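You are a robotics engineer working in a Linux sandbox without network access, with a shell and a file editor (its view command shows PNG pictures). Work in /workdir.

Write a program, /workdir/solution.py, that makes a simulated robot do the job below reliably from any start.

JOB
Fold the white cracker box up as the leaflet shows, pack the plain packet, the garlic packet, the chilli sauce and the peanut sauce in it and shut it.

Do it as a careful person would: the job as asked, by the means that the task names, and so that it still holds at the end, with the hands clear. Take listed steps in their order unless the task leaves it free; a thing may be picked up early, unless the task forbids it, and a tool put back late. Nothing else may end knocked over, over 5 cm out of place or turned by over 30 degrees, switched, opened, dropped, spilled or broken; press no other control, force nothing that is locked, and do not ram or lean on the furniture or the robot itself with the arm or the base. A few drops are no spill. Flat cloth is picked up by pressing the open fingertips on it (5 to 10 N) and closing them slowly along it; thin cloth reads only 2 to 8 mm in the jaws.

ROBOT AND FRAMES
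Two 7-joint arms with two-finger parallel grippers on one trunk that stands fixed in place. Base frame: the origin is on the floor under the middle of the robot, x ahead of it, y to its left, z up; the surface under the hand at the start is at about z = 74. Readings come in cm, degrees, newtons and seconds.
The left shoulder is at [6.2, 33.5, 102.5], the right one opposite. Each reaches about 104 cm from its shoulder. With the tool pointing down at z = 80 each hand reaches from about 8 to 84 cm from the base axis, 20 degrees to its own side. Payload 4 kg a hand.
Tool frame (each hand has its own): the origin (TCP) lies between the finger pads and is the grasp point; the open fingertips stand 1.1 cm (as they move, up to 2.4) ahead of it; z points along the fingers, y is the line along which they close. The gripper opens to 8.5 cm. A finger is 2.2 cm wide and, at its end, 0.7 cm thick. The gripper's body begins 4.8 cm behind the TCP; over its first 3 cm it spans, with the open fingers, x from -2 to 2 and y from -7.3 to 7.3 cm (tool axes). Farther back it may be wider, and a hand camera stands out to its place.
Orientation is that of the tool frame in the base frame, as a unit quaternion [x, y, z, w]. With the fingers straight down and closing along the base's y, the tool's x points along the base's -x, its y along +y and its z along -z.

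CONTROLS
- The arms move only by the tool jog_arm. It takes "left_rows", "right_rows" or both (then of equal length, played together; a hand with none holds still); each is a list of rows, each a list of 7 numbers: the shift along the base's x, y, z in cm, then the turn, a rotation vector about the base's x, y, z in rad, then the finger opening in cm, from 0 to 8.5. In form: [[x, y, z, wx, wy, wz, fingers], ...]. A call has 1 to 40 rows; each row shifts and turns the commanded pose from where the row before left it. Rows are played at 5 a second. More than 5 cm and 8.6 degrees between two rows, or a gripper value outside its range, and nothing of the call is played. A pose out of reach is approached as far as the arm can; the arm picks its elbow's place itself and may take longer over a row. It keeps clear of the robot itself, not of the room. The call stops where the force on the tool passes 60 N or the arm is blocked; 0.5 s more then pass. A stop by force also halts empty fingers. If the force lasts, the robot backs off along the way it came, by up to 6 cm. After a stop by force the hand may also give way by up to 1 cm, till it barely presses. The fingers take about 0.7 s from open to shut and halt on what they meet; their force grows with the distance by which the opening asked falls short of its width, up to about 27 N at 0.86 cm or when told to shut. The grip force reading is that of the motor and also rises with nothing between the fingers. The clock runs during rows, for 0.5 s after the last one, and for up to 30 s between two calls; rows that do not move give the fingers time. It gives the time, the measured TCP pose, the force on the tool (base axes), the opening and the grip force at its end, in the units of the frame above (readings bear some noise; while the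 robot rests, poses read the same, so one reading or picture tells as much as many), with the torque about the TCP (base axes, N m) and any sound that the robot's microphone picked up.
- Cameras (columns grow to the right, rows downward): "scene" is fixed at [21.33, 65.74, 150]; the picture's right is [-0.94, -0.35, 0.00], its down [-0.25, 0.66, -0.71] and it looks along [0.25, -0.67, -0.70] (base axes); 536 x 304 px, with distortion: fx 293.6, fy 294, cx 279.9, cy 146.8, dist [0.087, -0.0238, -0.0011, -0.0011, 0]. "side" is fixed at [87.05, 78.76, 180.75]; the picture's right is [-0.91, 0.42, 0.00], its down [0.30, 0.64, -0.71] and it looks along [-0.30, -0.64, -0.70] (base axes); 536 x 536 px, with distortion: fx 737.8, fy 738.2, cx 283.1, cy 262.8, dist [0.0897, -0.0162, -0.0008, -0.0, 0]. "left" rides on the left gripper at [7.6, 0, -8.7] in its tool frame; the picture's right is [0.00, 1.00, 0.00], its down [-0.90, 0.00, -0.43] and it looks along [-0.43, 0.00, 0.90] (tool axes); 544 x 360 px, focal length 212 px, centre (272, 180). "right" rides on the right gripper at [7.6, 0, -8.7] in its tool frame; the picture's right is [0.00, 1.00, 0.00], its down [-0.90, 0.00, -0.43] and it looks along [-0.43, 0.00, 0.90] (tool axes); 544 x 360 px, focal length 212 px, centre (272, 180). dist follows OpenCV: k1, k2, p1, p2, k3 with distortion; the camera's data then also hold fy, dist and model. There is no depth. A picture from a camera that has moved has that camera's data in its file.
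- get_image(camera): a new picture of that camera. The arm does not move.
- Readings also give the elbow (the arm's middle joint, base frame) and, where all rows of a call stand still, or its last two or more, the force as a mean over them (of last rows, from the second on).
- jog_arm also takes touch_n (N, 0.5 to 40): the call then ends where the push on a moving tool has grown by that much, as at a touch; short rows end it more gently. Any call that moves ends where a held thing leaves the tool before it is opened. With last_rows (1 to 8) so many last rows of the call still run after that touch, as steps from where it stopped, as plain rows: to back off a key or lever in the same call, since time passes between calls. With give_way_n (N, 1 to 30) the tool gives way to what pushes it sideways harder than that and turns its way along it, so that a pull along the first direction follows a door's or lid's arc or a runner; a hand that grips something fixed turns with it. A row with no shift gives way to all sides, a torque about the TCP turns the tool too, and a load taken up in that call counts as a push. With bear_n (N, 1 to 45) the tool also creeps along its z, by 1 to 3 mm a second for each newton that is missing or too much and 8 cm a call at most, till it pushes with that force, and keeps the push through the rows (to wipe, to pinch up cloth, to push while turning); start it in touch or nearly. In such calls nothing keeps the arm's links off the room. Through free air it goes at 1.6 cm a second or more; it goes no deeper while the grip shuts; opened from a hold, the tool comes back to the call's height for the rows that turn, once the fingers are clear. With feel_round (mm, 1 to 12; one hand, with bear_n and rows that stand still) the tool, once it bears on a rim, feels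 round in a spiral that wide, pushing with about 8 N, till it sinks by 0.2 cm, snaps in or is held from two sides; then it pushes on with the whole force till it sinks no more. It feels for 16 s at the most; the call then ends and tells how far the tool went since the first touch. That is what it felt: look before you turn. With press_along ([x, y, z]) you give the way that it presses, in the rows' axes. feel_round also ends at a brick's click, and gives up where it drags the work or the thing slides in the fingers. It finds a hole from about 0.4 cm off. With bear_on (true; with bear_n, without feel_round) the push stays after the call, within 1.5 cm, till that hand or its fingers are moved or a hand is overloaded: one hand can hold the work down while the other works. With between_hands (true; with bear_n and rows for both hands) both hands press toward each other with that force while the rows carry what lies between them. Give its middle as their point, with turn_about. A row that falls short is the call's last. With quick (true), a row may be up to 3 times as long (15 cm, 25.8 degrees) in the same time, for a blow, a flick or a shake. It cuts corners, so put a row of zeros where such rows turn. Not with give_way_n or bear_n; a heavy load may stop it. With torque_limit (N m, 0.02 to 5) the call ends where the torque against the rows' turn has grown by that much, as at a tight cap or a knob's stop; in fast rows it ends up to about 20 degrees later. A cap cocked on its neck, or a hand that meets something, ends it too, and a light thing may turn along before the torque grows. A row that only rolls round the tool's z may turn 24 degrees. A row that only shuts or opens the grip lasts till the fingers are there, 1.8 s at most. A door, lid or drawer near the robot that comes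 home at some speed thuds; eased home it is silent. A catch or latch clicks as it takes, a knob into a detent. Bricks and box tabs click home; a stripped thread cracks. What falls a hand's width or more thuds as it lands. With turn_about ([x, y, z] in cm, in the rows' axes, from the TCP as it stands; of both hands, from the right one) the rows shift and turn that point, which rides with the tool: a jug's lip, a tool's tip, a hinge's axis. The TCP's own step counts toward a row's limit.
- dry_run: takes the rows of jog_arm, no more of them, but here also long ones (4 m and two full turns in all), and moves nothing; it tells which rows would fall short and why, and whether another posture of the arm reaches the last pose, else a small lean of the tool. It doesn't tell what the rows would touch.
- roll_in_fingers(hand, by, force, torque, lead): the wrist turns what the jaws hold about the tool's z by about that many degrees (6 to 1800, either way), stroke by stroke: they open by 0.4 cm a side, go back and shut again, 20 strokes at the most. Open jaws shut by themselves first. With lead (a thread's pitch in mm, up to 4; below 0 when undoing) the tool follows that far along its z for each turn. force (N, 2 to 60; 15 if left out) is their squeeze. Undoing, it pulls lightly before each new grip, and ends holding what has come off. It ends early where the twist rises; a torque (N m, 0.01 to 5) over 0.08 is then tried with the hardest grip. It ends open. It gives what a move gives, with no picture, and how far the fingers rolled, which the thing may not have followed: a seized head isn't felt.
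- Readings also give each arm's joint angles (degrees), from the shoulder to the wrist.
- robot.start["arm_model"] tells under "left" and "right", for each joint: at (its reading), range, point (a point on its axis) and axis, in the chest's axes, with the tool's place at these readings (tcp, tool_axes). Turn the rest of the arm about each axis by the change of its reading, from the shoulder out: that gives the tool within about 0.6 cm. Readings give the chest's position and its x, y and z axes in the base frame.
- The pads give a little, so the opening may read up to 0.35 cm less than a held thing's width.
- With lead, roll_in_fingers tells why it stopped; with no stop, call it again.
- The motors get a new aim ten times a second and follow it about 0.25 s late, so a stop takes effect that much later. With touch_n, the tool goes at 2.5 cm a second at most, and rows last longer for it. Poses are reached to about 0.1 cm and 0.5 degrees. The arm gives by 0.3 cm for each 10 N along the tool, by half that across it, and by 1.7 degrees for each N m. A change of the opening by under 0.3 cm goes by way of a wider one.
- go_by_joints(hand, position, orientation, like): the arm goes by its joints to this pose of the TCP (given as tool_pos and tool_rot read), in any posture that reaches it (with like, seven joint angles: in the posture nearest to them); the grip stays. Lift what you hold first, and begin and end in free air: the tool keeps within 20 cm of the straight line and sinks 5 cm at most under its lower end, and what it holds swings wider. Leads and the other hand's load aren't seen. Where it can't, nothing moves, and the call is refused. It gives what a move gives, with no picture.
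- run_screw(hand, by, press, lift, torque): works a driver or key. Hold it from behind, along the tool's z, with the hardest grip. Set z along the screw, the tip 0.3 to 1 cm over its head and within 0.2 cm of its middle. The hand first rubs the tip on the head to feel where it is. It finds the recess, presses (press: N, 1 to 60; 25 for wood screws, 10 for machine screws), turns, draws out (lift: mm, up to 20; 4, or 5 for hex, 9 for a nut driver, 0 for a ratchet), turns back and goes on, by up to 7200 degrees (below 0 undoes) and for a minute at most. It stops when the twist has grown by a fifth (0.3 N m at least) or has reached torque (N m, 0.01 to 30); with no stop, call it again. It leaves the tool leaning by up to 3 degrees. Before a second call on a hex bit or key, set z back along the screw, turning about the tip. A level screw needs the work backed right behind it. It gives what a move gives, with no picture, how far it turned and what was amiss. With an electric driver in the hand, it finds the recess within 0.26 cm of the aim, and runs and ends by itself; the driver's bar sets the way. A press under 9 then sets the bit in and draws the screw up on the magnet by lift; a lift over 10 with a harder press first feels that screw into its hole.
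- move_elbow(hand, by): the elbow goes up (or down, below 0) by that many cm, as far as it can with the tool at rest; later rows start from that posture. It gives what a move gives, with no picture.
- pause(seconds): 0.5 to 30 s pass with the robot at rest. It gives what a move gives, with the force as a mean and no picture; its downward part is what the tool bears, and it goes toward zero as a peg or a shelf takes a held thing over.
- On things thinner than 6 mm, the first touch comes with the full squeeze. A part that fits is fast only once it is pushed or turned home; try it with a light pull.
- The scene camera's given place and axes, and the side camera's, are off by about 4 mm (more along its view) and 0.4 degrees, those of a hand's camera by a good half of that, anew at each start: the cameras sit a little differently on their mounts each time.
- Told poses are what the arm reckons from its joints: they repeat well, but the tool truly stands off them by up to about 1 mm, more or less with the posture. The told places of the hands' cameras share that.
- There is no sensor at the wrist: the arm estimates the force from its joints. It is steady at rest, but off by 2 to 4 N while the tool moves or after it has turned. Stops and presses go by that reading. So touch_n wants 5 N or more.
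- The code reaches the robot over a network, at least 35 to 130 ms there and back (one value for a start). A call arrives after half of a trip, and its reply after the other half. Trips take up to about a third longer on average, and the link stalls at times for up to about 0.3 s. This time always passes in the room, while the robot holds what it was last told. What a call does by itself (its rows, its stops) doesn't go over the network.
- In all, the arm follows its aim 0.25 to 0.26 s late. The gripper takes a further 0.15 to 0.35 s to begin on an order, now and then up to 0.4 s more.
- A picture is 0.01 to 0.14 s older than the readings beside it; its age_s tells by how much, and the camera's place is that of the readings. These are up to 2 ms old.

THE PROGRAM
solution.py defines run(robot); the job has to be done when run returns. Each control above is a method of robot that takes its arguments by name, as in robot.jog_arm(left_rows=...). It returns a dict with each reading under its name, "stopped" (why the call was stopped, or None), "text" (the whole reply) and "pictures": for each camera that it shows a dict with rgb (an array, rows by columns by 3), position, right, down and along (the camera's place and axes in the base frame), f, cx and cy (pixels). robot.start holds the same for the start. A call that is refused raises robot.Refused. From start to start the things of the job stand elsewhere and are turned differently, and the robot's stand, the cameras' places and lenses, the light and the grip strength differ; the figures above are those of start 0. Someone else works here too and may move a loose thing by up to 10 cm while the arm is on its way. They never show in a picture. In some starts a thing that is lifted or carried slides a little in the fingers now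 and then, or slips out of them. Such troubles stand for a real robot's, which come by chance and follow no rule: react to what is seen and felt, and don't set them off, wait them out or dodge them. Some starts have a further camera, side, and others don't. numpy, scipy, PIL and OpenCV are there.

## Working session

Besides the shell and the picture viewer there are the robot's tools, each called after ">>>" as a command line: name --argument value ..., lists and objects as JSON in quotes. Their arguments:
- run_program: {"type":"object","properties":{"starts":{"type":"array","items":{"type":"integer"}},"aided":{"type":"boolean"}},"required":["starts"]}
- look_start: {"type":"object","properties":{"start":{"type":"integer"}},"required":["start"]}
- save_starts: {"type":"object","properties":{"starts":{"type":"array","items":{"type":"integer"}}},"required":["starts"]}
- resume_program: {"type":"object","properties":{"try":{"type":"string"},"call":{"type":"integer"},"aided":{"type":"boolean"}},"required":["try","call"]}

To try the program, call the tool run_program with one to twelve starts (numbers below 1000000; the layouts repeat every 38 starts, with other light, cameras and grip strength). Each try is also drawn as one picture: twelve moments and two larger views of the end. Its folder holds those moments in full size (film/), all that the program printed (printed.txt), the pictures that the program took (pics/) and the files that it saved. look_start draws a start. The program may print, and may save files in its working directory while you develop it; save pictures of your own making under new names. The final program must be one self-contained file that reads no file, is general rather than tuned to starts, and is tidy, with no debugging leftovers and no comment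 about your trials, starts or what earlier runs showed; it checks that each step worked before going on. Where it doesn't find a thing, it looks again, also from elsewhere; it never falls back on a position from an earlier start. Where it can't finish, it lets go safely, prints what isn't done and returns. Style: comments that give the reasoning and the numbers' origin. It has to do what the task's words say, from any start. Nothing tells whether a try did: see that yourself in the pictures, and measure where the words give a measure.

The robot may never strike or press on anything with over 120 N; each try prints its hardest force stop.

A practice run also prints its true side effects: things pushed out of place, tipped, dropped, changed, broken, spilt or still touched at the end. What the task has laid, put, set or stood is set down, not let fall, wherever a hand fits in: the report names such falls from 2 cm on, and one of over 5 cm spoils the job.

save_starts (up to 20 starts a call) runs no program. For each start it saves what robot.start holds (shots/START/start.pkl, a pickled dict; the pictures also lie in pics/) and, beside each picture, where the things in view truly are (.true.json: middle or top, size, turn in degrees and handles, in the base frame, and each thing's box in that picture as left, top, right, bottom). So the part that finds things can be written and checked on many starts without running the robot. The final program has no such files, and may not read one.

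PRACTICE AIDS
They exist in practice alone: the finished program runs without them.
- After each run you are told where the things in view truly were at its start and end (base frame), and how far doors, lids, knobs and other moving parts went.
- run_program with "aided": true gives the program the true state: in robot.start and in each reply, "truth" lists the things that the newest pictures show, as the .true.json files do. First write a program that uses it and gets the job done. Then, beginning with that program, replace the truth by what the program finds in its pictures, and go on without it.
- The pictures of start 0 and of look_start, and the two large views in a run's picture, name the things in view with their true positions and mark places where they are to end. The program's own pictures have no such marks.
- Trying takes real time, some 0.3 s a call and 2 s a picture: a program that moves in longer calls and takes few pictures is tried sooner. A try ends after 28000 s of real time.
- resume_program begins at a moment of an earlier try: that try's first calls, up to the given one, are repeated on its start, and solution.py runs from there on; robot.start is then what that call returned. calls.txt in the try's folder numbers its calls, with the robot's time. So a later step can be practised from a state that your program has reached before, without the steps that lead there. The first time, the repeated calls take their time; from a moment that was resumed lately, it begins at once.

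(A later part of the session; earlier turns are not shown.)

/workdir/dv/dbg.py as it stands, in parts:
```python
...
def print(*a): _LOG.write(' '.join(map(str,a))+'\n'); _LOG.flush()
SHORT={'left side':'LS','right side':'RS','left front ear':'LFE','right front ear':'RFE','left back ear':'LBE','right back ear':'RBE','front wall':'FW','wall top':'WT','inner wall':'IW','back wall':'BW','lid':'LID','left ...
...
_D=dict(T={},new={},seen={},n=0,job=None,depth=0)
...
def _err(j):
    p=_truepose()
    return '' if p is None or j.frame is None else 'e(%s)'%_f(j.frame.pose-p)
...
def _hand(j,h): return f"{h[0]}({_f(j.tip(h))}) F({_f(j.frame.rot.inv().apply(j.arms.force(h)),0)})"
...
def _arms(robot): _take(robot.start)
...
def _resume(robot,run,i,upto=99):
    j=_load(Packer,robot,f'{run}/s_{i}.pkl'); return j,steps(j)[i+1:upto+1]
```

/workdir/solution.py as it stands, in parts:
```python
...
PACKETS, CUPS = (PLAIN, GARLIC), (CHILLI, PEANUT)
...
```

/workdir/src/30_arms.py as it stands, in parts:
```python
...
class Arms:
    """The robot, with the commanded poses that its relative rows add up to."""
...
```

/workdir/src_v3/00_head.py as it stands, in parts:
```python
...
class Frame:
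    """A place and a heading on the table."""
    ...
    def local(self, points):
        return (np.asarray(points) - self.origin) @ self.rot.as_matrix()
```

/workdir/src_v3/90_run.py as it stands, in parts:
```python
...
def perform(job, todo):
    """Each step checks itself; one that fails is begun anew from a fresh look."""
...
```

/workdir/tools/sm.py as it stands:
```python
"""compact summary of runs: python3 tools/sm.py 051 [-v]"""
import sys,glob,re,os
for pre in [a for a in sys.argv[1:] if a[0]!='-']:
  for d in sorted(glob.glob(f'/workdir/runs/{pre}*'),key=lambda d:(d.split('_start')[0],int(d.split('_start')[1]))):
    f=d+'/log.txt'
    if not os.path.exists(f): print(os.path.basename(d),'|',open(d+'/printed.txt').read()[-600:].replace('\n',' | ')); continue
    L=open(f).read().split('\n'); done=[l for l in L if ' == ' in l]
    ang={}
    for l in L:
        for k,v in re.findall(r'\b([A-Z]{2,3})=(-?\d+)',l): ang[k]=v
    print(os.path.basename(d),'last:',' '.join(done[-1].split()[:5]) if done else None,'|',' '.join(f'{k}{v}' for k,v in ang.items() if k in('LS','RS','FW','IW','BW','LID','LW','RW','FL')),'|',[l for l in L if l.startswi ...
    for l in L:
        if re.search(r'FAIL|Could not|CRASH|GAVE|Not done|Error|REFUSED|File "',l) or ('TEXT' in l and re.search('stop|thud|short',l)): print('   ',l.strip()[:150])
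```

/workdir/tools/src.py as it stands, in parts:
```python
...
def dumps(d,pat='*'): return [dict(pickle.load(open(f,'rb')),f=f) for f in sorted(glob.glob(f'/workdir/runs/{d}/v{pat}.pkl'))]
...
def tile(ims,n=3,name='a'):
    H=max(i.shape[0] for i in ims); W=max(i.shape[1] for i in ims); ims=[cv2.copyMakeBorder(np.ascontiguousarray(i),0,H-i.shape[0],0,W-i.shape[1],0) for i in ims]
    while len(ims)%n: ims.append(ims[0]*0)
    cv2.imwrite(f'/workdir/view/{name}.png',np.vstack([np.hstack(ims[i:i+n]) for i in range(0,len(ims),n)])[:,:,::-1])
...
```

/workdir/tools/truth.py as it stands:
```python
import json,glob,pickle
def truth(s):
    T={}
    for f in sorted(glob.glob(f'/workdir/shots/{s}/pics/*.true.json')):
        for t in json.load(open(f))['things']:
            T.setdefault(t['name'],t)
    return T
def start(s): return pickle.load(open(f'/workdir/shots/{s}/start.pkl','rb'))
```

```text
truly, at the end (base frame, cm): white cracker box middle [49.1, -4.5, 74.1], turned -1.0 degrees; plain packet middle [46.2, -0.3, 76.0], turned 179.0 degrees; white cracker box inside top [49.1, -4.3, 74.3], turned -1.0 degrees; garlic packet middle [46.2, -7.3, 76.0], turned -1.0 degrees; chilli sauce middle [54.5, -0.9, 76.0], turned -68.0 degrees; peanut sauce middle [54.2, -7.6, 76.0], turned 8.0 degrees; white cracker box left lid wing middle [40.2, -3.9, 77.1], turned to 99.1 degrees (shut 90.0, open 0.0); white cracker box left side middle [39.5, -4.2, 76.6], turned to 89.9 degrees (shut 90.0, open 0.0); white cracker box left front ear middle [42.2, -12.1, 76.6], turned to 89.6 degrees (shut 90.0, open 0.0); white cracker box wall top middle [48.9, -12.3, 78.9], turned to 92.0 degrees (shut 90.0, open 0.0); white cracker box lid middle [49.1, -3.8, 79.0], turned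 to 92.5 degrees (shut 90.0, open 0.0); white cracker box lid flap middle [49.0, -11.5, 77.0], turned to 87.1 degrees (shut 90.0, open 0.0); white cracker box inner wall middle [48.9, -11.9, 76.6], turned to 87.1 degrees (shut 90.0, open 0.0); white cracker box front wall middle [48.9, -12.6, 76.6], turned to 89.4 degrees (shut 90.0, open 0.0); white cracker box left back ear middle [42.4, 3.5, 76.5], turned to 89.4 degrees (shut 90.0, open 0.0); white cracker box back wall middle [49.3, 3.8, 76.6], turned to 87.4 degrees (shut 90.0, open 0.0)
truly, parts that move: white cracker box back wall turns from 90 (shut) to 0 (open) degrees: -0 at the start, -0.2 to 90.5 on the way, 87.4 at the end; white cracker box left back ear turns from 90 (shut) to 0 (open) degrees: 0 at the start, -78.9 to 154 on the way, 89.4 at the end; white cracker box lid turns from 90 (shut) to 0 (open) degrees: 0 at the start, -8.3 to 92.5 on the way, 92.5 at the end; white cracker box left lid wing turns from 90 (shut) to 0 (open) degrees: 0 at the start, -0.2 to 172 on the way, 99.1 at the end; white cracker box left side turns from 90 (shut) to 0 (open) degrees: 0 at the start, 0 to 161.3 on the way, 89.9 at the end; white cracker box right back ear turns from 90 (shut) to 0 (open) degrees: 0 at the start, -78.8 to 152.9 on the way, 88.8 at the end; white cracker box lid flap turns from 90 (shut) to 0 (open) degrees: 0 at the start, 0 to 143.7 on the way, 87.1 at the end; white cracker box right lid wing turns from 90 (shut) to 0 (open) degrees: 0 at the start, 0 to 172 on the way, 100.6 at the end

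start 1081: the program ran to its end; ended at 823 s after 390 calls; force stops 0; side effects: none; picture: runs/088_start1081/film.png
truly, at the start (base frame, cm): white cracker box middle [62.5, -0.4, 74.1], turned 7.0 degrees; plain packet middle [48.1, -35.1, 75.7], turned -85.0 degrees; white cracker box inside top [62.5, -0.2, 74.3], turned 7.0 degrees; garlic packet middle [59.7, -41.9, 75.7], turned -76.0 degrees; chilli sauce middle [61.8, -31.4, 75.7], turned 114.0 degrees; peanut sauce middle [72.5, -25.9, 75.7], turned -93.0 degrees; white cracker box left side middle [50.5, -1.8, 74.1], turned to 0.0 degrees (shut 90.0, open 0.0); white cracker box left back ear middle [49.3, 8.6, 74.1], turned to 0.0 degrees (shut 90.0, open 0.0); white cracker box left front ear middle [51.8, -12.5, 74.1], turned to -0.0 degrees (shut 90.0, open 0.0); white cracker box left lid wing middle [49.0, 19.1, 74.1], turned to 0.0 degrees (shut 90.0, open 0.0); white cracker box inner wall middle [64.4, -16.3, 74.1], turned to 0.0 degrees (shut 90.0, open 0.0); white cracker box wall top middle [64.1, -13.6, 74.1], turned to -0.0 degrees (shut 90.0, open 0.0); white cracker box back wall middle [61.3, 10.1, 74.1], turned to -0.0 degrees (shut 90.0, open 0.0); white cracker box front wall middle [63.8, -10.9, 74.1], turned to -0.0 degrees (shut 90.0, open 0.0); white cracker box lid middle [60.0, 20.1, 74.1], turned to 0.0 degrees (shut 90.0, open 0.0); white cracker box right front ear middle [75.8, -9.6, 74.1], turned to -0.0 degrees (shut 90.0, open 0.0)
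truly, at the end (base frame, cm): white cracker box middle [50.7, -4.3, 74.1], turned -1.0 degrees; plain packet middle [47.7, -0.1, 76.0], turned -1.0 degrees; white cracker box inside top [50.7, -4.1, 74.3], turned -1.0 degrees; garlic packet middle [48.0, -6.9, 76.0], turned -1.0 degrees; chilli sauce middle [55.8, -0.5, 76.0], turned 114.0 degrees; peanut sauce middle [55.8, -7.3, 76.0], turned -94.0 degrees; white cracker box left lid wing middle [41.8, -3.7, 77.3], turned to 99.1 degrees (shut 90.0, open 0.0); white cracker box left side middle [41.0, -4.1, 76.6], turned to 90.3 degrees (shut 90.0, open 0.0); white cracker box left front ear middle [43.8, -12.0, 76.5], turned to 89.6 degrees (shut 90.0, open 0.0); white cracker box wall top middle [50.5, -12.1, 78.9], turned to 92.2 degrees (shut 90.0, open 0.0); white cracker box lid middle [50.7, -3.5, 79.1], turned to 91.6 degrees (shut 90.0, open 0.0); white cracker box lid flap middle [50.5, -11.3, 77.3], turned to 87.8 degrees (shut 90.0, open 0.0); white cracker box inner wall middle [50.5, -11.7, 76.6], turned to 87.0 degrees (shut 90.0, open 0.0); white cracker box left back ear middle [43.9, 3.7, 76.5], turned to 89.4 degrees (shut 90.0, open 0.0); white cracker box front wall middle [50.5, -12.4, 76.6], turned to 89.4 degrees (shut 90.0, open 0.0); white cracker box back wall middle [50.8, 4.0, 76.6], turned to 87.3 degrees (shut 90.0, open 0.0)
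truly, parts that move: white cracker box left side turns from 90 (shut) to 0 (open) degrees: 0 at the start, 0 to 161.2 on the way, 90.3 at the end; white cracker box left back ear turns from 90 (shut) to 0 (open) degrees: 0 at the start, -78.9 to 154.1 on the way, 89.4 at the end; white cracker box left front ear turns from 90 (shut) to 0 (open) degrees: -0 at the start, -78.9 to 141 on the way, 89.6 at the end; white cracker box left lid wing turns from 90 (shut) to 0 (open) degrees: 0 at the start, -0.1 to 172 on the way, 99.1 at the end; white cracker box inner wall turns from 90 (shut) to 0 (open) degrees: 0 at the start, 0 to 109 on the way, 87 at the end; white cracker box wall top turns from 90 (shut) to 0 (open) degrees: -0 at the start, -0 to 98.3 on the way, 92.2 at the end; white cracker box back wall turns from 90 (shut) to 0 (open) degrees: -0 at the start, -0.2 to 90.5 on the way, 87.3 at the end; white cracker box front wall turns from 90 (shut) to 0 (open) degrees: -0 at the start, -0 to 91.1 on the way, 89.4 at the end

start 1120: the program ran to its end; ended at 768 s after 365 calls; force stops 0; side effects: none; picture: runs/088_start1120/film.png
truly, at the start (base frame, cm): white cracker box middle [42.9, -4.2, 74.1], turned -10.0 degrees; plain packet middle [40.5, -39.6, 75.7], turned -12.0 degrees; white cracker box inside top [42.9, -4.0, 74.3], turned -10.0 degrees; garlic packet middle [40.4, -30.2, 75.7], turned -25.0 degrees; chilli sauce middle [51.2, -43.6, 75.7], turned 12.0 degrees; peanut sauce middle [63.1, -26.0, 75.7], turned -139.0 degrees; white cracker box left back ear middle [32.9, 8.3, 74.1], turned to 0.0 degrees (shut 90.0, open 0.0); white cracker box left side middle [31.0, -2.0, 74.1], turned to 0.0 degrees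 (shut 90.0, open 0.0); white cracker box back wall middle [44.8, 6.2, 74.1], turned to -0.0 degrees (shut 90.0, open 0.0); white cracker box inner wall middle [40.1, -19.9, 74.1], turned to 0.0 degrees (shut 90.0, open 0.0); white cracker box wall top middle [40.5, -17.3, 74.1], turned to -0.0 degrees (shut 90.0, open 0.0); white cracker box left front ear middle [29.1, -12.6, 74.1], turned to -0.0 degrees (shut 90.0, open 0.0); white cracker box front wall middle [41.0, -14.6, 74.1], turned to -0.0 degrees (shut 90.0, open 0.0); white cracker box left lid wing middle [35.7, 18.4, 74.1], turned to 0.0 degrees (shut 90.0, open 0.0); white cracker box lid middle [46.6, 16.1, 74.1], turned to 0.0 degrees (shut 90.0, open 0.0); white cracker box right back ear middle [56.6, 4.1, 74.1], turned to 0.0 degrees (shut 90.0, open 0.0)
truly, at the end (base frame, cm): white cracker box middle [49.3, -4.2, 74.1], turned -1.0 degrees; plain packet middle [46.9, 0.4, 76.0], turned -2.0 degrees; white cracker box inside top [49.3, -4.1, 74.3], turned -1.0 degrees; garlic packet middle [46.7, -6.6, 76.0], turned -2.0 degrees; chilli sauce middle [55.1, -0.3, 76.0], turned 101.0 degrees; peanut sauce middle [54.1, -6.9, 76.0], turned -140.0 degrees; white cracker box left lid wing middle [40.4, -3.7, 77.1], turned to 99.2 degrees (shut 90.0, open 0.0); white cracker box left side middle [39.6, -4.1, 76.6], turned to 90.2 degrees (shut 90.0, open 0.0); white cracker box left front ear middle [42.4, -12.0, 76.5], turned to 89.6 degrees (shut 90.0, open 0.0); white cracker box wall top middle [49.1, -12.1, 78.9], turned to 94.1 degrees (shut 90.0, open 0.0); white cracker box lid middle [49.3, -3.5, 78.9], turned to 92.5 degrees (shut 90.0, open 0.0); white cracker box lid flap middle [49.2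, -11.3, 77.0], turned to 87.0 degrees (shut 90.0, open 0.0); white cracker box left back ear middle [42.5, 3.7, 76.5], turned to 89.4 degrees (shut 90.0, open 0.0); white cracker box inner wall middle [49.2, -11.7, 76.5], turned to 85.0 degrees (shut 90.0, open 0.0); white cracker box front wall middle [49.1, -12.4, 76.6], turned to 89.4 degrees (shut 90.0, open 0.0); white cracker box back wall middle [49.4, 4.0, 76.6], turned to 87.4 degrees (shut 90.0, open 0.0)
truly, parts that move: white cracker box left back ear turns from 90 (shut) to 0 (open) degrees: 0 at the start, -78.9 to 152.9 on the way, 89.4 at the end; white cracker box left side turns from 90 (shut) to 0 (open) degrees: 0 at the start, -0.1 to 161.3 on the way, 90.2 at the end; white cracker box back wall turns from 90 (shut) to 0 (open) degrees: -0 at the start, -0.3 to 90.5 on the way, 87.4 at the end; white cracker box inner wall turns from 90 (shut) to 0 (open) degrees: 0 at the start, 0 to 108.7 on the way, 85 at the end; white cracker box wall top turns from 90 (shut) to 0 (open) degrees: -0 at the start, -0 to 98.3 on the way, 94.1 at the end; white cracker box left front ear turns from 90 (shut) to 0 (open) degrees: -0 at the start, -78.8 to 145.4 on the way, 89.6 at the end; white cracker box front wall turns from 90 (shut) to 0 (open) degrees: -0 at the start, -0 to 90.8 on the way, 89.4 at the end; white cracker box left lid wing turns from 90 (shut) to 0 (open) degrees: 0 at the start, 0 to 172 on the way, 99.2 at the end

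start 1160: the program ran to its end; ended at 738 s after 348 calls; force stops 0; side effects: none; picture: runs/088_start1160/film.png
truly, at the start (base frame, cm): white cracker box middle [45.9, -4.9, 74.1], turned -5.0 degrees; plain packet middle [57.2, -34.6, 75.7], turned 174.0 degrees; white cracker box inside top [45.9, -4.7, 74.3], turned -5.0 degrees; garlic packet middle [42.1, -42.6, 75.7], turned -59.0 degrees; chilli sauce middle [65.0, -48.5, 75.7], turned -62.0 degrees; peanut sauce middle [44.4, -29.9, 75.7], turned 167.0 degrees; white cracker box right back ear middle [58.8, 4.6, 74.1], turned to 0.0 degrees (shut 90.0, open 0.0); white cracker box right side middle [58.0, -5.9, 74.1], turned to 0.0 degrees (shut 90.0, open 0.0); white cracker box back wall middle [46.8, 5.7, 74.1], turned to -0.0 degrees (shut 90.0, open 0.0); white cracker box right lid wing middle [58.7, 15.1, 74.1], turned to 0.0 degrees (shut 90.0, open 0.0); white cracker box lid middle [47.7, 15.7, 74.1], turned to 0.0 degrees (shut 90.0, open 0.0); white cracker box right front ear middle [57.0, -16.6, 74.1], turned to -0.0 degrees (shut 90.0, open 0.0); white cracker box front wall middle [45.0, -15.4, 74.1], turned to -0.0 degrees (shut 90.0, open 0.0); white cracker box left back ear middle [34.8, 6.6, 74.1], turned to 0.0 degrees (shut 90.0, open 0.0); white cracker box left side middle [33.9, -3.9, 74.1], turned to 0.0 degrees (shut 90.0, open 0.0); white cracker box wall top middle [44.8, -18.1, 74.1], turned to -0.0 degrees (shut 90.0, open 0.0)
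truly, at the end (base frame, cm): white cracker box middle [48.1, -8.5, 74.1], turned -4.0 degrees; plain packet middle [45.6, -3.9, 76.0], turned 176.0 degrees; white cracker box inside top [48.1, -8.3, 74.3], turned -4.0 degrees; chilli sauce middle [53.7, -4.8, 76.0], turned 23.0 degrees; peanut sauce middle [53.1, -11.4, 76.0], turned 164.0 degrees; white cracker box left lid wing middle [39.2, -7.4, 77.1], turned to 99.1 degrees (shut 90.0, open 0.0); white cracker box left side middle [38.5, -7.8, 76.6], turned to 90.1 degrees (shut 90.0, open 0.0); white cracker box left front ear middle [40.8, -15.8, 76.5], turned to 89.6 degrees (shut 90.0, open 0.0); white cracker box wall top middle [47.5, -16.3, 78.9], turned to 94.1 degrees (shut 90.0, open 0.0); white cracker box lid middle [48.1, -7.8, 78.9], turned to 92.6 degrees (shut 90.0, open 0.0); white cracker box lid flap middle [47.6, -15.5, 77.0], turned to 87.0 degrees (shut 90.0, open 0.0); white cracker box left back ear middle [41.7, -0.2, 76.5], turned to 89.4 degrees (shut 90.0, open 0.0); white cracker box inner wall middle [47.5, -15.9, 76.5], turned to 85.1 degrees (shut 90.0, open 0.0); white cracker box front wall middle [47.5, -16.7, 76.6], turned to 89.4 degrees (shut 90.0, open 0.0); white cracker box back wall middle [48.7, -0.2, 76.6], turned to 87.4 degrees (shut 90.0, open 0.0); white cracker box right front ear middle [54.2, -16.8, 76.6], turned to 89.6 degrees (shut 90.0, open 0.0)
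truly, parts that move: white cracker box right back ear turns from 90 (shut) to 0 (open) degrees: 0 at the start, -78.8 to 149.2 on the way, 84 at the end; white cracker box right side turns from 90 (shut) to 0 (open) degrees: 0 at the start, 0 to 161.3 on the way, 89.7 at the end; white cracker box back wall turns from 90 (shut) to 0 (open) degrees: -0 at the start, -0.2 to 90.5 on the way, 87.4 at the end; white cracker box right lid wing turns from 90 (shut) to 0 (open) degrees: 0 at the start, 0 to 172 on the way, 100.8 at the end; white cracker box lid turns from 90 (shut) to 0 (open) degrees: 0 at the start, -1.8 to 92.6 on the way, 92.6 at the end; white cracker box right front ear turns from 90 (shut) to 0 (open) degrees: -0 at the start, -78.9 to 144 on the way, 89.6 at the end; white cracker box front wall turns from 90 (shut) to 0 (open) degrees: -0 at the start, -0 to 90.7 on the way, 89.4 at the end; white cracker box left back ear turns from 90 (shut) to 0 (open) degrees: 0 at the start, -78.9 to 154.5 on the way, 89.4 at the end

start 1200: the program ran to its end; ended at 816 s after 376 calls; force stops 0; side effects: none; picture: runs/088_start1200/film.png
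truly, at the start (base frame, cm): white cracker box middle [58.4, 6.7, 74.1], turned -9.0 degrees; plain packet middle [52.4, -20.2, 75.7], turned -134.0 degrees; white cracker box inside top [58.4, 6.8, 74.3], turned -9.0 degrees; garlic packet middle [67.3, -19.4, 75.7], turned 86.0 degrees; chilli sauce middle [63.9, -36.0, 75.7], turned -144.0 degrees; peanut sauce middle [52.2, -33.5, 75.7], turned 145.0 degrees; white cracker box left side middle [46.4, 8.5, 74.1], turned to 0.0 degrees (shut 90.0, open 0.0); white cracker box left front ear middle [44.8, -2.1, 74.1], turned to -0.0 degrees (shut 90.0, open 0.0); white cracker box left back ear middle [48.1, 18.9, 74.1], turned to 0.0 degrees (shut 90.0, open 0.0); white cracker box front wall middle [56.7, -3.8, 74.1], turned to -0.0 degrees (shut 90.0, open 0.0); white cracker box wall top middle [56.3, -6.5, 74.1], turned to -0.0 degrees (shut 90.0, open 0.0); white cracker box back wall middle [60.0, 17.1, 74.1], turned to -0.0 degrees (shut 90.0, open 0.0); white cracker box inner wall middle [55.9, -9.1, 74.1], turned to 0.0 degrees (shut 90.0, open 0.0); white cracker box left lid wing middle [50.7, 29.1, 74.1], turned to 0.0 degrees (shut 90.0, open 0.0); slotted post middle [48.5, 39.2, 82.0], turned -90.0 degrees; white cracker box right side middle [70.3, 4.8, 74.1], turned to 0.0 degrees (shut 90.0, open 0.0)
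truly, at the end (base frame, cm): white cracker box middle [49.8, -4.1, 74.1], turned 0.0 degrees; plain packet middle [47.1, -0.2, 76.0], turned -180.0 degrees; white cracker box inside top [49.8, -3.9, 74.3], turned 0.0 degrees; garlic packet middle [47.3, -6.9, 76.0], turned 1.0 degrees; chilli sauce middle [54.8, -0.3, 76.0], turned -144.0 degrees; peanut sauce middle [54.9, -6.9, 76.0], turned 146.0 degrees; white cracker box left lid wing middle [40.9, -3.8, 77.2], turned to 99.6 degrees (shut 90.0, open 0.0); white cracker box left side middle [40.2, -4.2, 76.6], turned to 90.2 degrees (shut 90.0, open 0.0); white cracker box left front ear middle [43.1, -12.0, 76.5], turned to 89.6 degrees (shut 90.0, open 0.0); white cracker box wall top middle [49.8, -12.0, 78.9], turned to 92.6 degrees (shut 90.0, open 0.0); white cracker box lid middle [49.8, -3.4, 79.1], turned to 91.8 degrees (shut 90.0, open 0.0); white cracker box lid flap middle [49.8, -11.1, 77.2], turned to 87.6 degrees (shut 90.0, open 0.0); white cracker box inner wall middle [49.8, -11.6, 76.6], turned to 86.5 degrees (shut 90.0, open 0.0); white cracker box left back ear middle [42.8, 3.7, 76.5], turned to 89.4 degrees (shut 90.0, open 0.0); white cracker box front wall middle [49.9, -12.3, 76.6], turned to 89.4 degrees (shut 90.0, open 0.0); white cracker box back wall middle [49.7, 4.2, 76.6], turned to 87.4 degrees (shut 90.0, open 0.0)
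truly, parts that move: white cracker box left side turns from 90 (shut) to 0 (open) degrees: 0 at the start, 0 to 161.2 on the way, 90.2 at the end; white cracker box left front ear turns from 90 (shut) to 0 (open) degrees: -0 at the start, -78.9 to 140.7 on the way, 89.6 at the end; white cracker box left back ear turns from 90 (shut) to 0 (open) degrees: 0 at the start, -78.9 to 150.5 on the way, 89.4 at the end; white cracker box front wall turns from 90 (shut) to 0 (open) degrees: -0 at the start, -0 to 91 on the way, 89.4 at the end; white cracker box wall top turns from 90 (shut) to 0 (open) degrees: -0 at the start, -0 to 98.3 on the way, 92.6 at the end; white cracker box back wall turns from 90 (shut) to 0 (open) degrees: -0 at the start, -0.2 to 90.5 on the way, 87.4 at the end; white cracker box inner wall turns from 90 (shut) to 0 (open) degrees: 0 at the start, 0 to 108.4 on the way, 86.5 at the end; white cracker box left lid wing turns from 90 (shut) to 0 (open) degrees: 0 at the start, -0.1 to 172 on the way, 99.6 at the end

start 1240: the program ran to its end; ended at 790 s after 364 calls; force stops 0; side effects: none; picture: runs/088_start1240/film.png
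truly, at the start (base frame, cm): white cracker box middle [53.2, 3.0, 74.1], turned 5.0 degrees; plain packet middle [38.4, -24.7, 75.7], turned 8.0 degrees; white cracker box inside top [53.2, 3.2, 74.3], turned 5.0 degrees; garlic packet middle [54.4, -40.4, 75.7], turned -58.0 degrees; chilli sauce middle [62.9, -26.8, 75.7], turned -41.0 degrees; peanut sauce middle [50.6, -24.9, 75.7], turned 60.0 degrees; white cracker box left side middle [41.2, 2.0, 74.1], turned to 0.0 degrees (shut 90.0, open 0.0); white cracker box left back ear middle [40.3, 12.5, 74.1], turned to 0.0 degrees (shut 90.0, open 0.0); white cracker box left front ear middle [42.1, -8.7, 74.1], turned to -0.0 degrees (shut 90.0, open 0.0); white cracker box back wall middle [52.3, 13.6, 74.1], turned to -0.0 degrees (shut 90.0, open 0.0); white cracker box front wall middle [54.1, -7.5, 74.1], turned to -0.0 degrees (shut 90.0, open 0.0); white cracker box inner wall middle [54.6, -12.9, 74.1], turned to 0.0 degrees (shut 90.0, open 0.0); white cracker box wall top middle [54.3, -10.2, 74.1], turned to -0.0 degrees (shut 90.0, open 0.0); white cracker box left lid wing middle [40.3, 22.9, 74.1], turned to 0.0 degrees (shut 90.0, open 0.0); white cracker box lid middle [51.4, 23.6, 74.1], turned to 0.0 degrees (shut 90.0, open 0.0); white cracker box right side middle [65.2, 4.1, 74.1], turned to 0.0 degrees (shut 90.0, open 0.0)
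truly, at the end (base frame, cm): white cracker box middle [49.5, -5.3, 74.1], turned 0.0 degrees; plain packet middle [46.8, -0.9, 76.0], turned 0.0 degrees; white cracker box inside top [49.5, -5.1, 74.3], turned 0.0 degrees; garlic packet middle [46.9, -7.8, 76.0], turned 0.0 degrees; chilli sauce middle [54.5, -1.2, 76.0], turned -46.0 degrees; peanut sauce middle [54.6, -7.8, 76.0], turned 60.0 degrees; white cracker box left lid wing middle [40.6, -4.9, 77.1], turned to 99.0 degrees (shut 90.0, open 0.0); white cracker box left side middle [39.9, -5.3, 76.6], turned to 90.1 degrees (shut 90.0, open 0.0); white cracker box left front ear middle [42.9, -13.1, 76.5], turned to 89.6 degrees (shut 90.0, open 0.0); white cracker box wall top middle [49.6, -13.1, 78.9], turned to 94.8 degrees (shut 90.0, open 0.0); white cracker box lid middle [49.5, -4.5, 78.9], turned to 92.6 degrees (shut 90.0, open 0.0); white cracker box lid flap middle [49.6, -12.3, 77.0], turned to 87.0 degrees (shut 90.0, open 0.0); white cracker box left back ear middle [42.6, 2.6, 76.5], turned to 89.4 degrees (shut 90.0, open 0.0); white cracker box inner wall middle [49.6, -12.7, 76.5], turned to 84.3 degrees (shut 90.0, open 0.0); white cracker box front wall middle [49.6, -13.4, 76.6], turned to 89.4 degrees (shut 90.0, open 0.0); white cracker box back wall middle [49.5, 3.0, 76.6], turned to 87.4 degrees (shut 90.0, open 0.0)
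truly, parts that move: white cracker box left side turns from 90 (shut) to 0 (open) degrees: 0 at the start, 0 to 161.2 on the way, 90.1 at the end; white cracker box left back ear turns from 90 (shut) to 0 (open) degrees: 0 at the start, -78.9 to 153.8 on the way, 89.4 at the end; white cracker box left front ear turns from 90 (shut) to 0 (open) degrees: -0 at the start, -78.9 to 145.9 on the way, 89.6 at the end; white cracker box back wall turns from 90 (shut) to 0 (open) degrees: -0 at the start, -0.3 to 90.5 on the way, 87.4 at the end; white cracker box front wall turns from 90 (shut) to 0 (open) degrees: -0 at the start, -0 to 90.8 on the way, 89.4 at the end; white cracker box inner wall turns from 90 (shut) to 0 (open) degrees: 0 at the start, 0 to 108.8 on the way, 84.3 at the end; white cracker box wall top turns from 90 (shut) to 0 (open) degrees: -0 at the start, -0 to 98.2 on the way, 94.8 at the end; white cracker box left lid wing turns from 90 (shut) to 0 (open) degrees: 0 at the start, 0 to 172 on the way, 99 at the end

start 1279: the program ran to its end; ended at 817 s after 391 calls; force stops 0; side effects: none; picture: runs/088_start1279/film.png
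truly, at the start (base frame, cm): white cracker box middle [53.5, -5.5, 74.1], turned -17.0 degrees; plain packet middle [45.7, -37.9, 75.7], turned -74.0 degrees; white cracker box inside top [53.6, -5.3, 74.3], turned -17.0 degrees; garlic packet middle [55.7, -40.2, 75.7], turned -67.0 degrees; chilli sauce middle [67.8, -31.8, 75.7], turned -176.0 degrees; peanut sauce middle [83.4, -29.1, 75.7], turned -167.0 degrees; white cracker box left back ear middle [45.0, 8.0, 74.1], turned to 0.0 degrees (shut 90.0, open 0.0); white cracker box left side middle [42.0, -2.0, 74.1], turned to 0.0 degrees (shut 90.0, open 0.0); white cracker box back wall middle [56.6, 4.6, 74.1], turned to -0.0 degrees (shut 90.0, open 0.0); white cracker box left lid wing middle [49.0, 17.7, 74.1], turned to 0.0 degrees (shut 90.0, open 0.0); white cracker box left front ear middle [38.9, -12.3, 74.1], turned to -0.0 degrees (shut 90.0, open 0.0); white cracker box lid middle [59.5, 14.3, 74.1], turned to 0.0 degrees (shut 90.0, open 0.0); white cracker box front wall middle [50.5, -15.6, 74.1], turned to -0.0 degrees (shut 90.0, open 0.0); white cracker box wall top middle [49.7, -18.3, 74.1], turned to -0.0 degrees (shut 90.0, open 0.0); white cracker box right back ear middle [68.1, 1.1, 74.1], turned to 0.0 degrees (shut 90.0, open 0.0); white cracker box right side middle [65.1, -9.0, 74.1], turned to 0.0 degrees (shut 90.0, open 0.0)
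truly, at the end (base frame, cm): white cracker box middle [49.5, -8.3, 74.1], turned -2.0 degrees; plain packet middle [47.2, -4.0, 76.0], turned -2.0 degrees; white cracker box inside top [49.5, -8.2, 74.3], turned -2.0 degrees; garlic packet middle [47.1, -10.8, 76.0], turned -3.0 degrees; peanut sauce middle [54.6, -11.3, 76.0], turned -154.0 degrees; white cracker box left lid wing middle [40.6, -7.6, 77.2], turned to 99.5 degrees (shut 90.0, open 0.0); white cracker box left side middle [39.8, -8.0, 76.6], turned to 90.5 degrees (shut 90.0, open 0.0); white cracker box left front ear middle [42.5, -15.9, 76.5], turned to 89.6 degrees (shut 90.0, open 0.0); white cracker box wall top middle [49.2, -16.2, 78.9], turned to 93.8 degrees (shut 90.0, open 0.0); white cracker box lid middle [49.5, -7.6, 79.1], turned to 91.8 degrees (shut 90.0, open 0.0); white cracker box lid flap middle [49.2, -15.4, 77.2], turned to 87.7 degrees (shut 90.0, open 0.0); white cracker box left back ear middle [42.8, -0.2, 76.5], turned to 89.4 degrees (shut 90.0, open 0.0); white cracker box inner wall middle [49.2, -15.8, 76.5], turned to 85.3 degrees (shut 90.0, open 0.0); white cracker box front wall middle [49.2, -16.5, 76.6], turned to 89.4 degrees (shut 90.0, open 0.0); white cracker box back wall middle [49.8, -0.1, 76.6], turned to 87.4 degrees (shut 90.0, open 0.0); white cracker box right front ear middle [55.9, -16.4, 76.5], turned to 89.6 degrees (shut 90.0, open 0.0)
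truly, parts that move: white cracker box left back ear turns from 90 (shut) to 0 (open) degrees: 0 at the start, -78.9 to 151.8 on the way, 89.4 at the end; white cracker box left side turns from 90 (shut) to 0 (open) degrees: 0 at the start, 0 to 161.2 on the way, 90.5 at the end; white cracker box back wall turns from 90 (shut) to 0 (open) degrees: -0 at the start, -0.2 to 90.5 on the way, 87.4 at the end; white cracker box left lid wing turns from 90 (shut) to 0 (open) degrees: 0 at the start, -0.1 to 172 on the way, 99.5 at the end; white cracker box left front ear turns from 90 (shut) to 0 (open) degrees: -0 at the start, -78.9 to 142.5 on the way, 89.6 at the end; white cracker box lid turns from 90 (shut) to 0 (open) degrees: 0 at the start, -5.9 to 92.1 on the way, 91.8 at the end; white cracker box front wall turns from 90 (shut) to 0 (open) degrees: -0 at the start, -0 to 91.1 on the way, 89.4 at the end; white cracker box wall top turns from 90 (shut) to 0 (open) degrees: -0 at the start, -0 to 98.4 on the way, 93.8 at the end
```

```bash
cd /workdir; python3 tools/sm.py 088 | grep -v "changed by as much\|TEXT.*left the tool" | cut -c1-220
```

```text
088_start842 last: 382 == 22 shut t=760 | LS90 RS90 FW89 IW86 RW101 LW97 FL86 BW88 LID93 | ['wait 93.2']
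    320 FAIL 19 e(-0.0,0.1,-0.3)
    Could not pack the chilli sauce: a move of the right hand ended early: stopped in row 9 (right hand): the held thing left the tool; the commanded pose
088_start881 last: 362 == 22 shut t=750 | LS90 RS90 FW91 IW85 RW101 LW97 FL87 BW87 LID93 | ['wait 92.7']
088_start921 last: 425 == 22 shut t=815 | LS90 RS91 FW91 IW86 RW101 LW98 FL85 BW87 LID92 | ['wait 92.1']
    90 FAIL 4 e(-0.4,0.4,0.5) LS=93 LBE=38
    Could not fold the near back ear in: the ear has caught on something.
    347 FAIL 20 e(0.1,-0.2,0.3)
    Could not pack the peanut sauce: the peanut sauce is not where it was.
    401 FAIL 22 e(0.1,-0.2,0.3)
    Could not shut the lid: the lid has sprung open.
088_start960 last: 373 == 22 shut t=801 | LS90 RS90 FW88 IW86 RW101 LW101 FL87 BW87 LID92 | ['wait 92.3']
088_start1000 last: 370 == 22 shut t=763 | LS90 RS90 FW89 IW85 RW101 LW101 FL87 BW87 LID93 | ['wait 92.7']
088_start1040 last: 368 == 22 shut t=772 | LS90 RS90 FW88 IW85 RW101 LW101 FL87 BW87 LID92 | ['wait 92.5']
088_start1081 last: 389 == 22 shut t=802 | LS90 RS90 FW91 IW86 RW101 LW101 FL86 BW87 LID92 | ['wait 91.6']
    94 FAIL 4 e(-0.3,0.2,0.8) LS=93 LBE=47
    Could not fold the near back ear in: the ear has caught on something.
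088_start1120 last: 364 == 22 shut t=746 | LS90 RS90 FW90 IW85 RW101 LW101 FL85 BW87 LID92 | ['wait 92.5']
088_start1160 last: 347 == 22 shut t=716 | LS90 RS88 FW88 IW85 RW101 LW101 FL87 BW87 LID93 | ['wait 92.6']
088_start1200 last: 375 == 22 shut t=794 | LS90 RS90 FW90 IW86 RW101 LW101 FL86 BW87 LID92 | ['wait 91.8']
088_start1240 last: 363 == 22 shut t=768 | LS90 RS90 FW88 IW86 RW101 LW101 FL87 BW87 LID93 | ['wait 92.6']
088_start1279 last: 390 == 22 shut t=796 | LS91 RS91 FW88 IW85 RW101 LW101 FL88 BW87 LID92 | ['wait 91.8']
    96 FAIL 4 e(-0.1,0.2,0.3) LS=93 LBE=44
    Could not fold the near back ear in: the ear has caught on something.
```

```bash
cd /workdir; f(){ grep -v "changed by as much" runs/088_start$1/log.txt | awk -v a=$2 -v b=$3 '{n=($1=="TEXT")?$2:$1} n+0>=a && n+0<=b' | cut -c1-170; echo; }; f 921 76 108; f 1081 86 95; f 1279 88 97; f 921 336 426; f 842 312 345
```

```text
81 look r e(0.1,-0.3,-0.0) 121/158  
87 pin r(-0.0,-2.9,0.7) F(3,1,44) 
88 look l e(0.1,-0.1,-0.1) 121/193  
90 FAIL 4 e(-0.4,0.4,0.5) LS=93 LBE=38
98 look r e(0.1,-0.2,-0.1) 116/152  LBE=11
103 pin r(0.1,-3.0,0.8) F(-0,2,45) 
104 look l e(0.1,-0.1,-0.3) 135/185  

86 look r e(0.1,-0.3,0.1) 121/159  
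91 pin r(0.0,-3.0,0.8) F(2,3,43) 
92 look l e(0.0,-0.1,-0.1) 134/181  
94 FAIL 4 e(-0.3,0.2,0.8) LS=93 LBE=47

88 look r e(0.1,-0.1,0.0) 107/158  
93 pin r(0.0,-3.0,0.7) F(-3,-2,46) 
94 look l e(0.1,-0.1,0.0) 115/178  
96 FAIL 4 e(-0.1,0.2,0.3) LS=93 LBE=44

336 carry g=4.73 ch? 
339 set_down e(0.1,-0.3,0.0) 
342 look r e(0.1,-0.2,0.2) 98/130  
342 == 19 pack t=656 e(0.1,-0.2,0.2) 
342 plan_grip peanut sauce 0.0,0.0,0.0,0.0,7.0 way 0 
347 FAIL 20 e(0.1,-0.2,0.3) 
349 look r e(0.1,-0.3,0.2) 95/130  
351 look r e(0.1,-0.3,0.1) 73/106  
353 look r e(0.1,-0.3,0.4) 91/120  
355 plan_grip peanut sauce 0.0,0.0,0.0,0.0,7.0 way 0 
357 notice pe err(0.2,-0.2) true in box(23.6,-12.8,1.7) 
359 notice pe err(0.1,0.1) true in box(26.3,-18.0,1.7) 
359 plan_grip peanut sauce 0.0,0.0,0.0,0.0,7.0 way 0 
362 notice pe err(0.2,-0.1) true in box(27.3,-20.1,1.7) 
362 plan_grip peanut sauce 0.0,0.0,0.0,0.0,7.0 way 0 
364 notice pe err(0.2,-0.2) true in box(27.3,-20.1,1.7) 
366 notice pe err(0.2,-0.1) true in box(27.3,-20.1,1.7) 
369 pick g=4.73 22N 
370 carry g=4.73 pe? 
373 set_down e(0.1,-0.3,0.2) 
376 look r e(0.1,-0.3,0.2) 104/128  
376 == 20 pack t=701 e(0.1,-0.3,0.2) 
376 == 21 check_goods t=701 e(0.1,-0.3,0.2) 
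381 look r e(0.1,-0.3,0.3) 53/89  
386 pin r(0.1,-8.3,4.9) F(-1,-1,24) 
401 look r e(0.1,-0.2,0.3) 69/93 LID~0 LID=42
401 FAIL 22 e(0.1,-0.2,0.3) 
405 look r e(0.0,-0.2,0.4) 52/103  
410 pin r(0.1,-8.2,4.9) F(-1,-3,27) BW=47
425 look r e(0.2,-0.1,0.3) 102/119 LID~92 BW=87 LID=92
425 == 22 shut t=815 e(0.2,-0.1,0.3) 

312 look r e(-0.0,0.1,0.1) 106/134  
312 == 18 pack t=621 e(-0.0,0.1,0.1) 
312 plan_grip chilli sauce 0.0,0.0,-8.0,0.0,7.0 way 0 
314 notice ch err(0.0,0.1) true in box(9.5,-31.3,1.7) 
316 notice ch err(0.1,0.1) true in box(9.5,-31.3,1.7) 
319 pick g=4.67 31N 
  TEXT 320 stopped in row 9 (right hand): the held thing left the tool; the commanded pose is now the measured one -1,-2,3 1,0,0
320 FAIL 19 e(-0.0,0.1,-0.3) 
323 look r e(0.0,0.1,0.2) 90/132  
325 look r e(0.2,0.1,0.5) 85/107  
327 look r e(0.0,0.1,-0.3) 75/124  
329 plan_grip chilli sauce 0.0,0.0,0.0,0.0,7.0 way 0 
331 notice ch err(0.0,0.2) true in box(10.4,-27.3,1.7) 
333 notice ch err(0.0,0.2) true in box(10.4,-27.3,1.7) 
336 pick g=4.67 31N 
337 carry g=4.67 ch? 
340 set_down e(0.0,0.1,0.2) 
343 look r e(-0.0,0.1,0.1) 88/132  
343 == 19 pack t=670 e(-0.0,0.1,0.1) 
343 plan_grip peanut sauce 45.0,10.0,-8.0,0.0,7.0 way 0 
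```

```bash
cd /workdir; export OMP_NUM_THREADS=1; ls runs/088_start921/film; sed -n '384,402p' runs/088_start921/calls.txt | cut -c1-150; sed -n '88,91p' runs/088_start921/calls.txt | cut -c1-200; grep -n "TEXT" runs/088_start921/log.txt | cut -c1-140 | head -20; cd tools; cat > t12.py <<'E'
from src import *
D=dumps('088_start921','376*')+dumps('088_start921','381*')+dumps('088_start921','401*')
tile([d['pic']['rgb'] for d in D],3)
for d in D:
  print({k:round(v['now']) for k,v in d['truth'].items() if 'now' in v})
  print({k:(np.round(Frame(*d['frame']).local(np.array(v['centre'])),1).tolist(),round(v['yaw'])) for k,v in d['T'].items() if k in PACKETS+CUPS})
E
python3 t12.py
```

```text
00_0s.png
01_31s.png
02_62s.png
03_89s.png
04_136s.png
05_175s.png
06_258s.png
07_334s.png
08_469s.png
09_584s.png
10_757s.png
11_836s.png
384 722.2 s jog_arm
385 723.4 s jog_arm
386 724.5 s jog_arm
387 729.4 s jog_arm
388 731.3 s jog_arm
389 733.1 s jog_arm
390 733.8 s jog_arm
391 734.7 s jog_arm
392 736.3 s jog_arm
393 738.0 s jog_arm
394 746.5 s pause
395 750.5 s jog_arm
396 751.6 s jog_arm
397 754.3 s jog_arm
398 755.5 s jog_arm
399 757.0 s jog_arm
400 762.6 s pause
401 762.6 s get_image
402 766.0 s go_by_joints
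88 157.3 s get_image
89 160.0 s jog_arm
90 164.8 s jog_arm
91 166.7 s jog_arm
24:  TEXT 90 stopped in row 7 (left hand): the force on the tool changed by as much as was asked; the commanded pose now li -1,0,-2 -2,-0,5
53:  TEXT 176 heard: click, click
{'lid flap': 85, 'wall top': 92, 'inner wall': 87, 'left lid wing': 98, 'front wall': 89, 'lid': -2, 'right front ear': 90, 'left front ear': 90, 'right side': 90, 'left side': 90}
{'plain packet': ([-2.9, 4.2, 2.0], 179), 'garlic packet': ([-2.8, -2.5, 2.0], 179), 'chilli sauce': ([5.0, 3.9, 2.0], -144), 'peanut sauce': ([5.1, -2.6, 2.0], -67)}
{'lid flap': 85, 'wall top': 92, 'front wall': 89, 'inner wall': 87, 'right front ear': 90, 'left front ear': 90, 'left lid wing': 98, 'lid': -2, 'right lid wing': 101}
{'plain packet': ([-2.8, 4.1, 2.0], 179), 'garlic packet': ([-2.8, -2.6, 2.0], 179), 'chilli sauce': ([5.1, 3.8, 2.0], -144), 'peanut sauce': ([5.1, -2.7, 2.0], -67)}
{'lid flap': 86, 'lid': 42, 'left lid wing': 98, 'left side': 90, 'left front ear': 90, 'right lid wing': 101, 'wall top': 95, 'left back ear': 88, 'inner wall': 84, 'front wall': 89}
{'plain packet': ([-2.5, 3.6, 2.0], 179), 'garlic packet': ([-2.5, -3.2, 2.0], 179), 'chilli sauce': ([5.4, 3.2, 2.0], -144), 'peanut sauce': ([5.5, -3.3, 2.0], -67)}
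```

View /workdir/view/a.png

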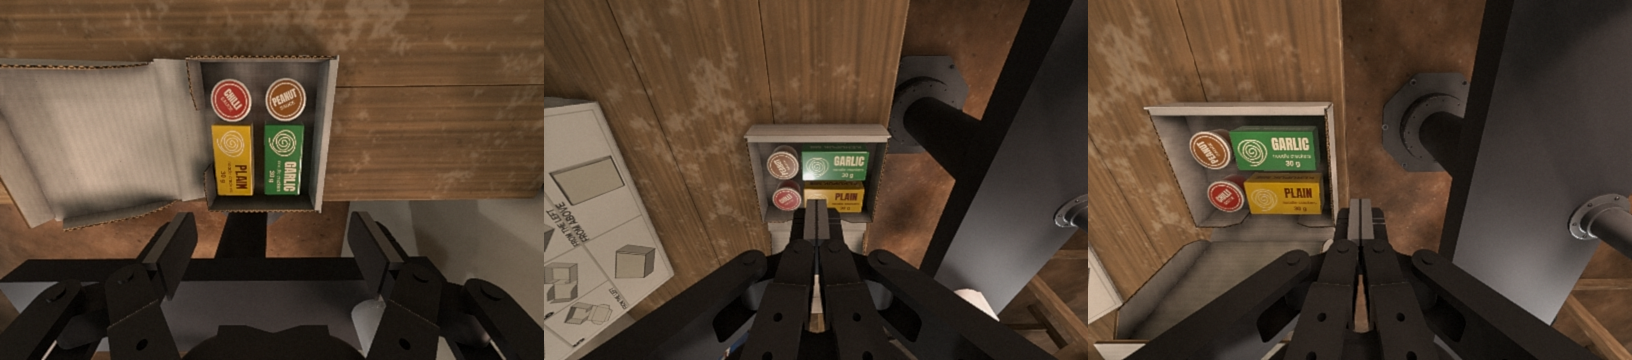

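```bash
cd /workdir; cat dv/fine.py; for s in 842 881 921 960 1000 1040 1081 1120 1160 1200 1240 1279; do echo $s $(grep -h "fold_over" runs/088_start$s/log.txt | grep -o "LS=[0-9]*\|RS=[0-9]*\|FL=[0-9]*" | tr '\n' ' ') $(grep "look.*LID~" runs/088_start$s/log.txt | grep -o "LID~.*" | tr '\n' ' '); done
```

```text
def fine(j,n=2):
    old=Arms.jog
    def jog(self,hand,*p,**k):
        if len(p)<=n or k: r=old(self,hand,*p,**k); show(j,hand); return r
        for i in range(0,len(p),n): r=old(self,hand,*p[i:i+n]); show(j,hand)
        return r
    Arms.jog=jog
def show(j,hand): print('  ',_hand(j,hand),f"g{j.arms.pose(hand).opening:.1f}",'oF',_f(j.frame.rot.inv().apply(j.arms.force(HANDS[hand=='left'])),0),_err(j),'tilt',_D['new'].get('white cracker box',{}).get('tilt'),_changes())
842 LS=94 RS=93 FL=84 LID~92 BW=88 LID=93 FL=86
881 LS=93 RS=93 FL=83 LID~88 BW=87 LID=93 FL=87
921 LS=94 RS=93 FL=85 LID~0 LID=42 LID~92 BW=87 LID=92
960 LS=93 RS=93 FL=84 LID~92 LBE=89 BW=87 LID=92 FL=87
1000 LS=94 RS=93 FL=84 LID~92 LBE=90 BW=87 LID=93 FL=87
1040 LS=93 RS=93 FL=84 LID~92 BW=87 LID=92 FL=87
1081 LS=93 RS=93 FL=86 LID~92 BW=87 LID=92
1120 LS=93 RS=93 FL=85 LID~92 BW=87 LID=92
1160 LS=94 RS=93 FL=83 LID~92 BW=87 LID=93 FL=87
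1200 LS=93 RS=93 FL=86 LID~92 LBE=89 BW=87 LID=92
1240 LS=93 RS=93 FL=83 LID~92 BW=87 LID=93 FL=87
1279 LS=94 RS=92 FL=84 LID~92 BW=87 LID=92 FL=88
```

```bash
cd /workdir; cat > dv/e2.py <<'E'
def _tr(j):
    c=Arms.call
    def call(s,n,**a):
        r=c(s,n,**a); T=_D['new']
        print(_D['n'],n[:5],' '.join(f"{v}={T[k]['now']:.1f}" for k,v in SHORT.items() if k in T and v in('LID','FL','BW','IW','FW','WT','LW','RW')),_hand(j,'left'),_hand(j,'right'),_err(j)); return r
    Arms.call=call
def run(robot):
    _arms(robot); j,st=_resume(robot,'088_start921',21,22)
    globals()['ATTEMPTS']=1; _tr(j)
    perform(j,st)
E
./build e2.py
```

```text
(no output)
```

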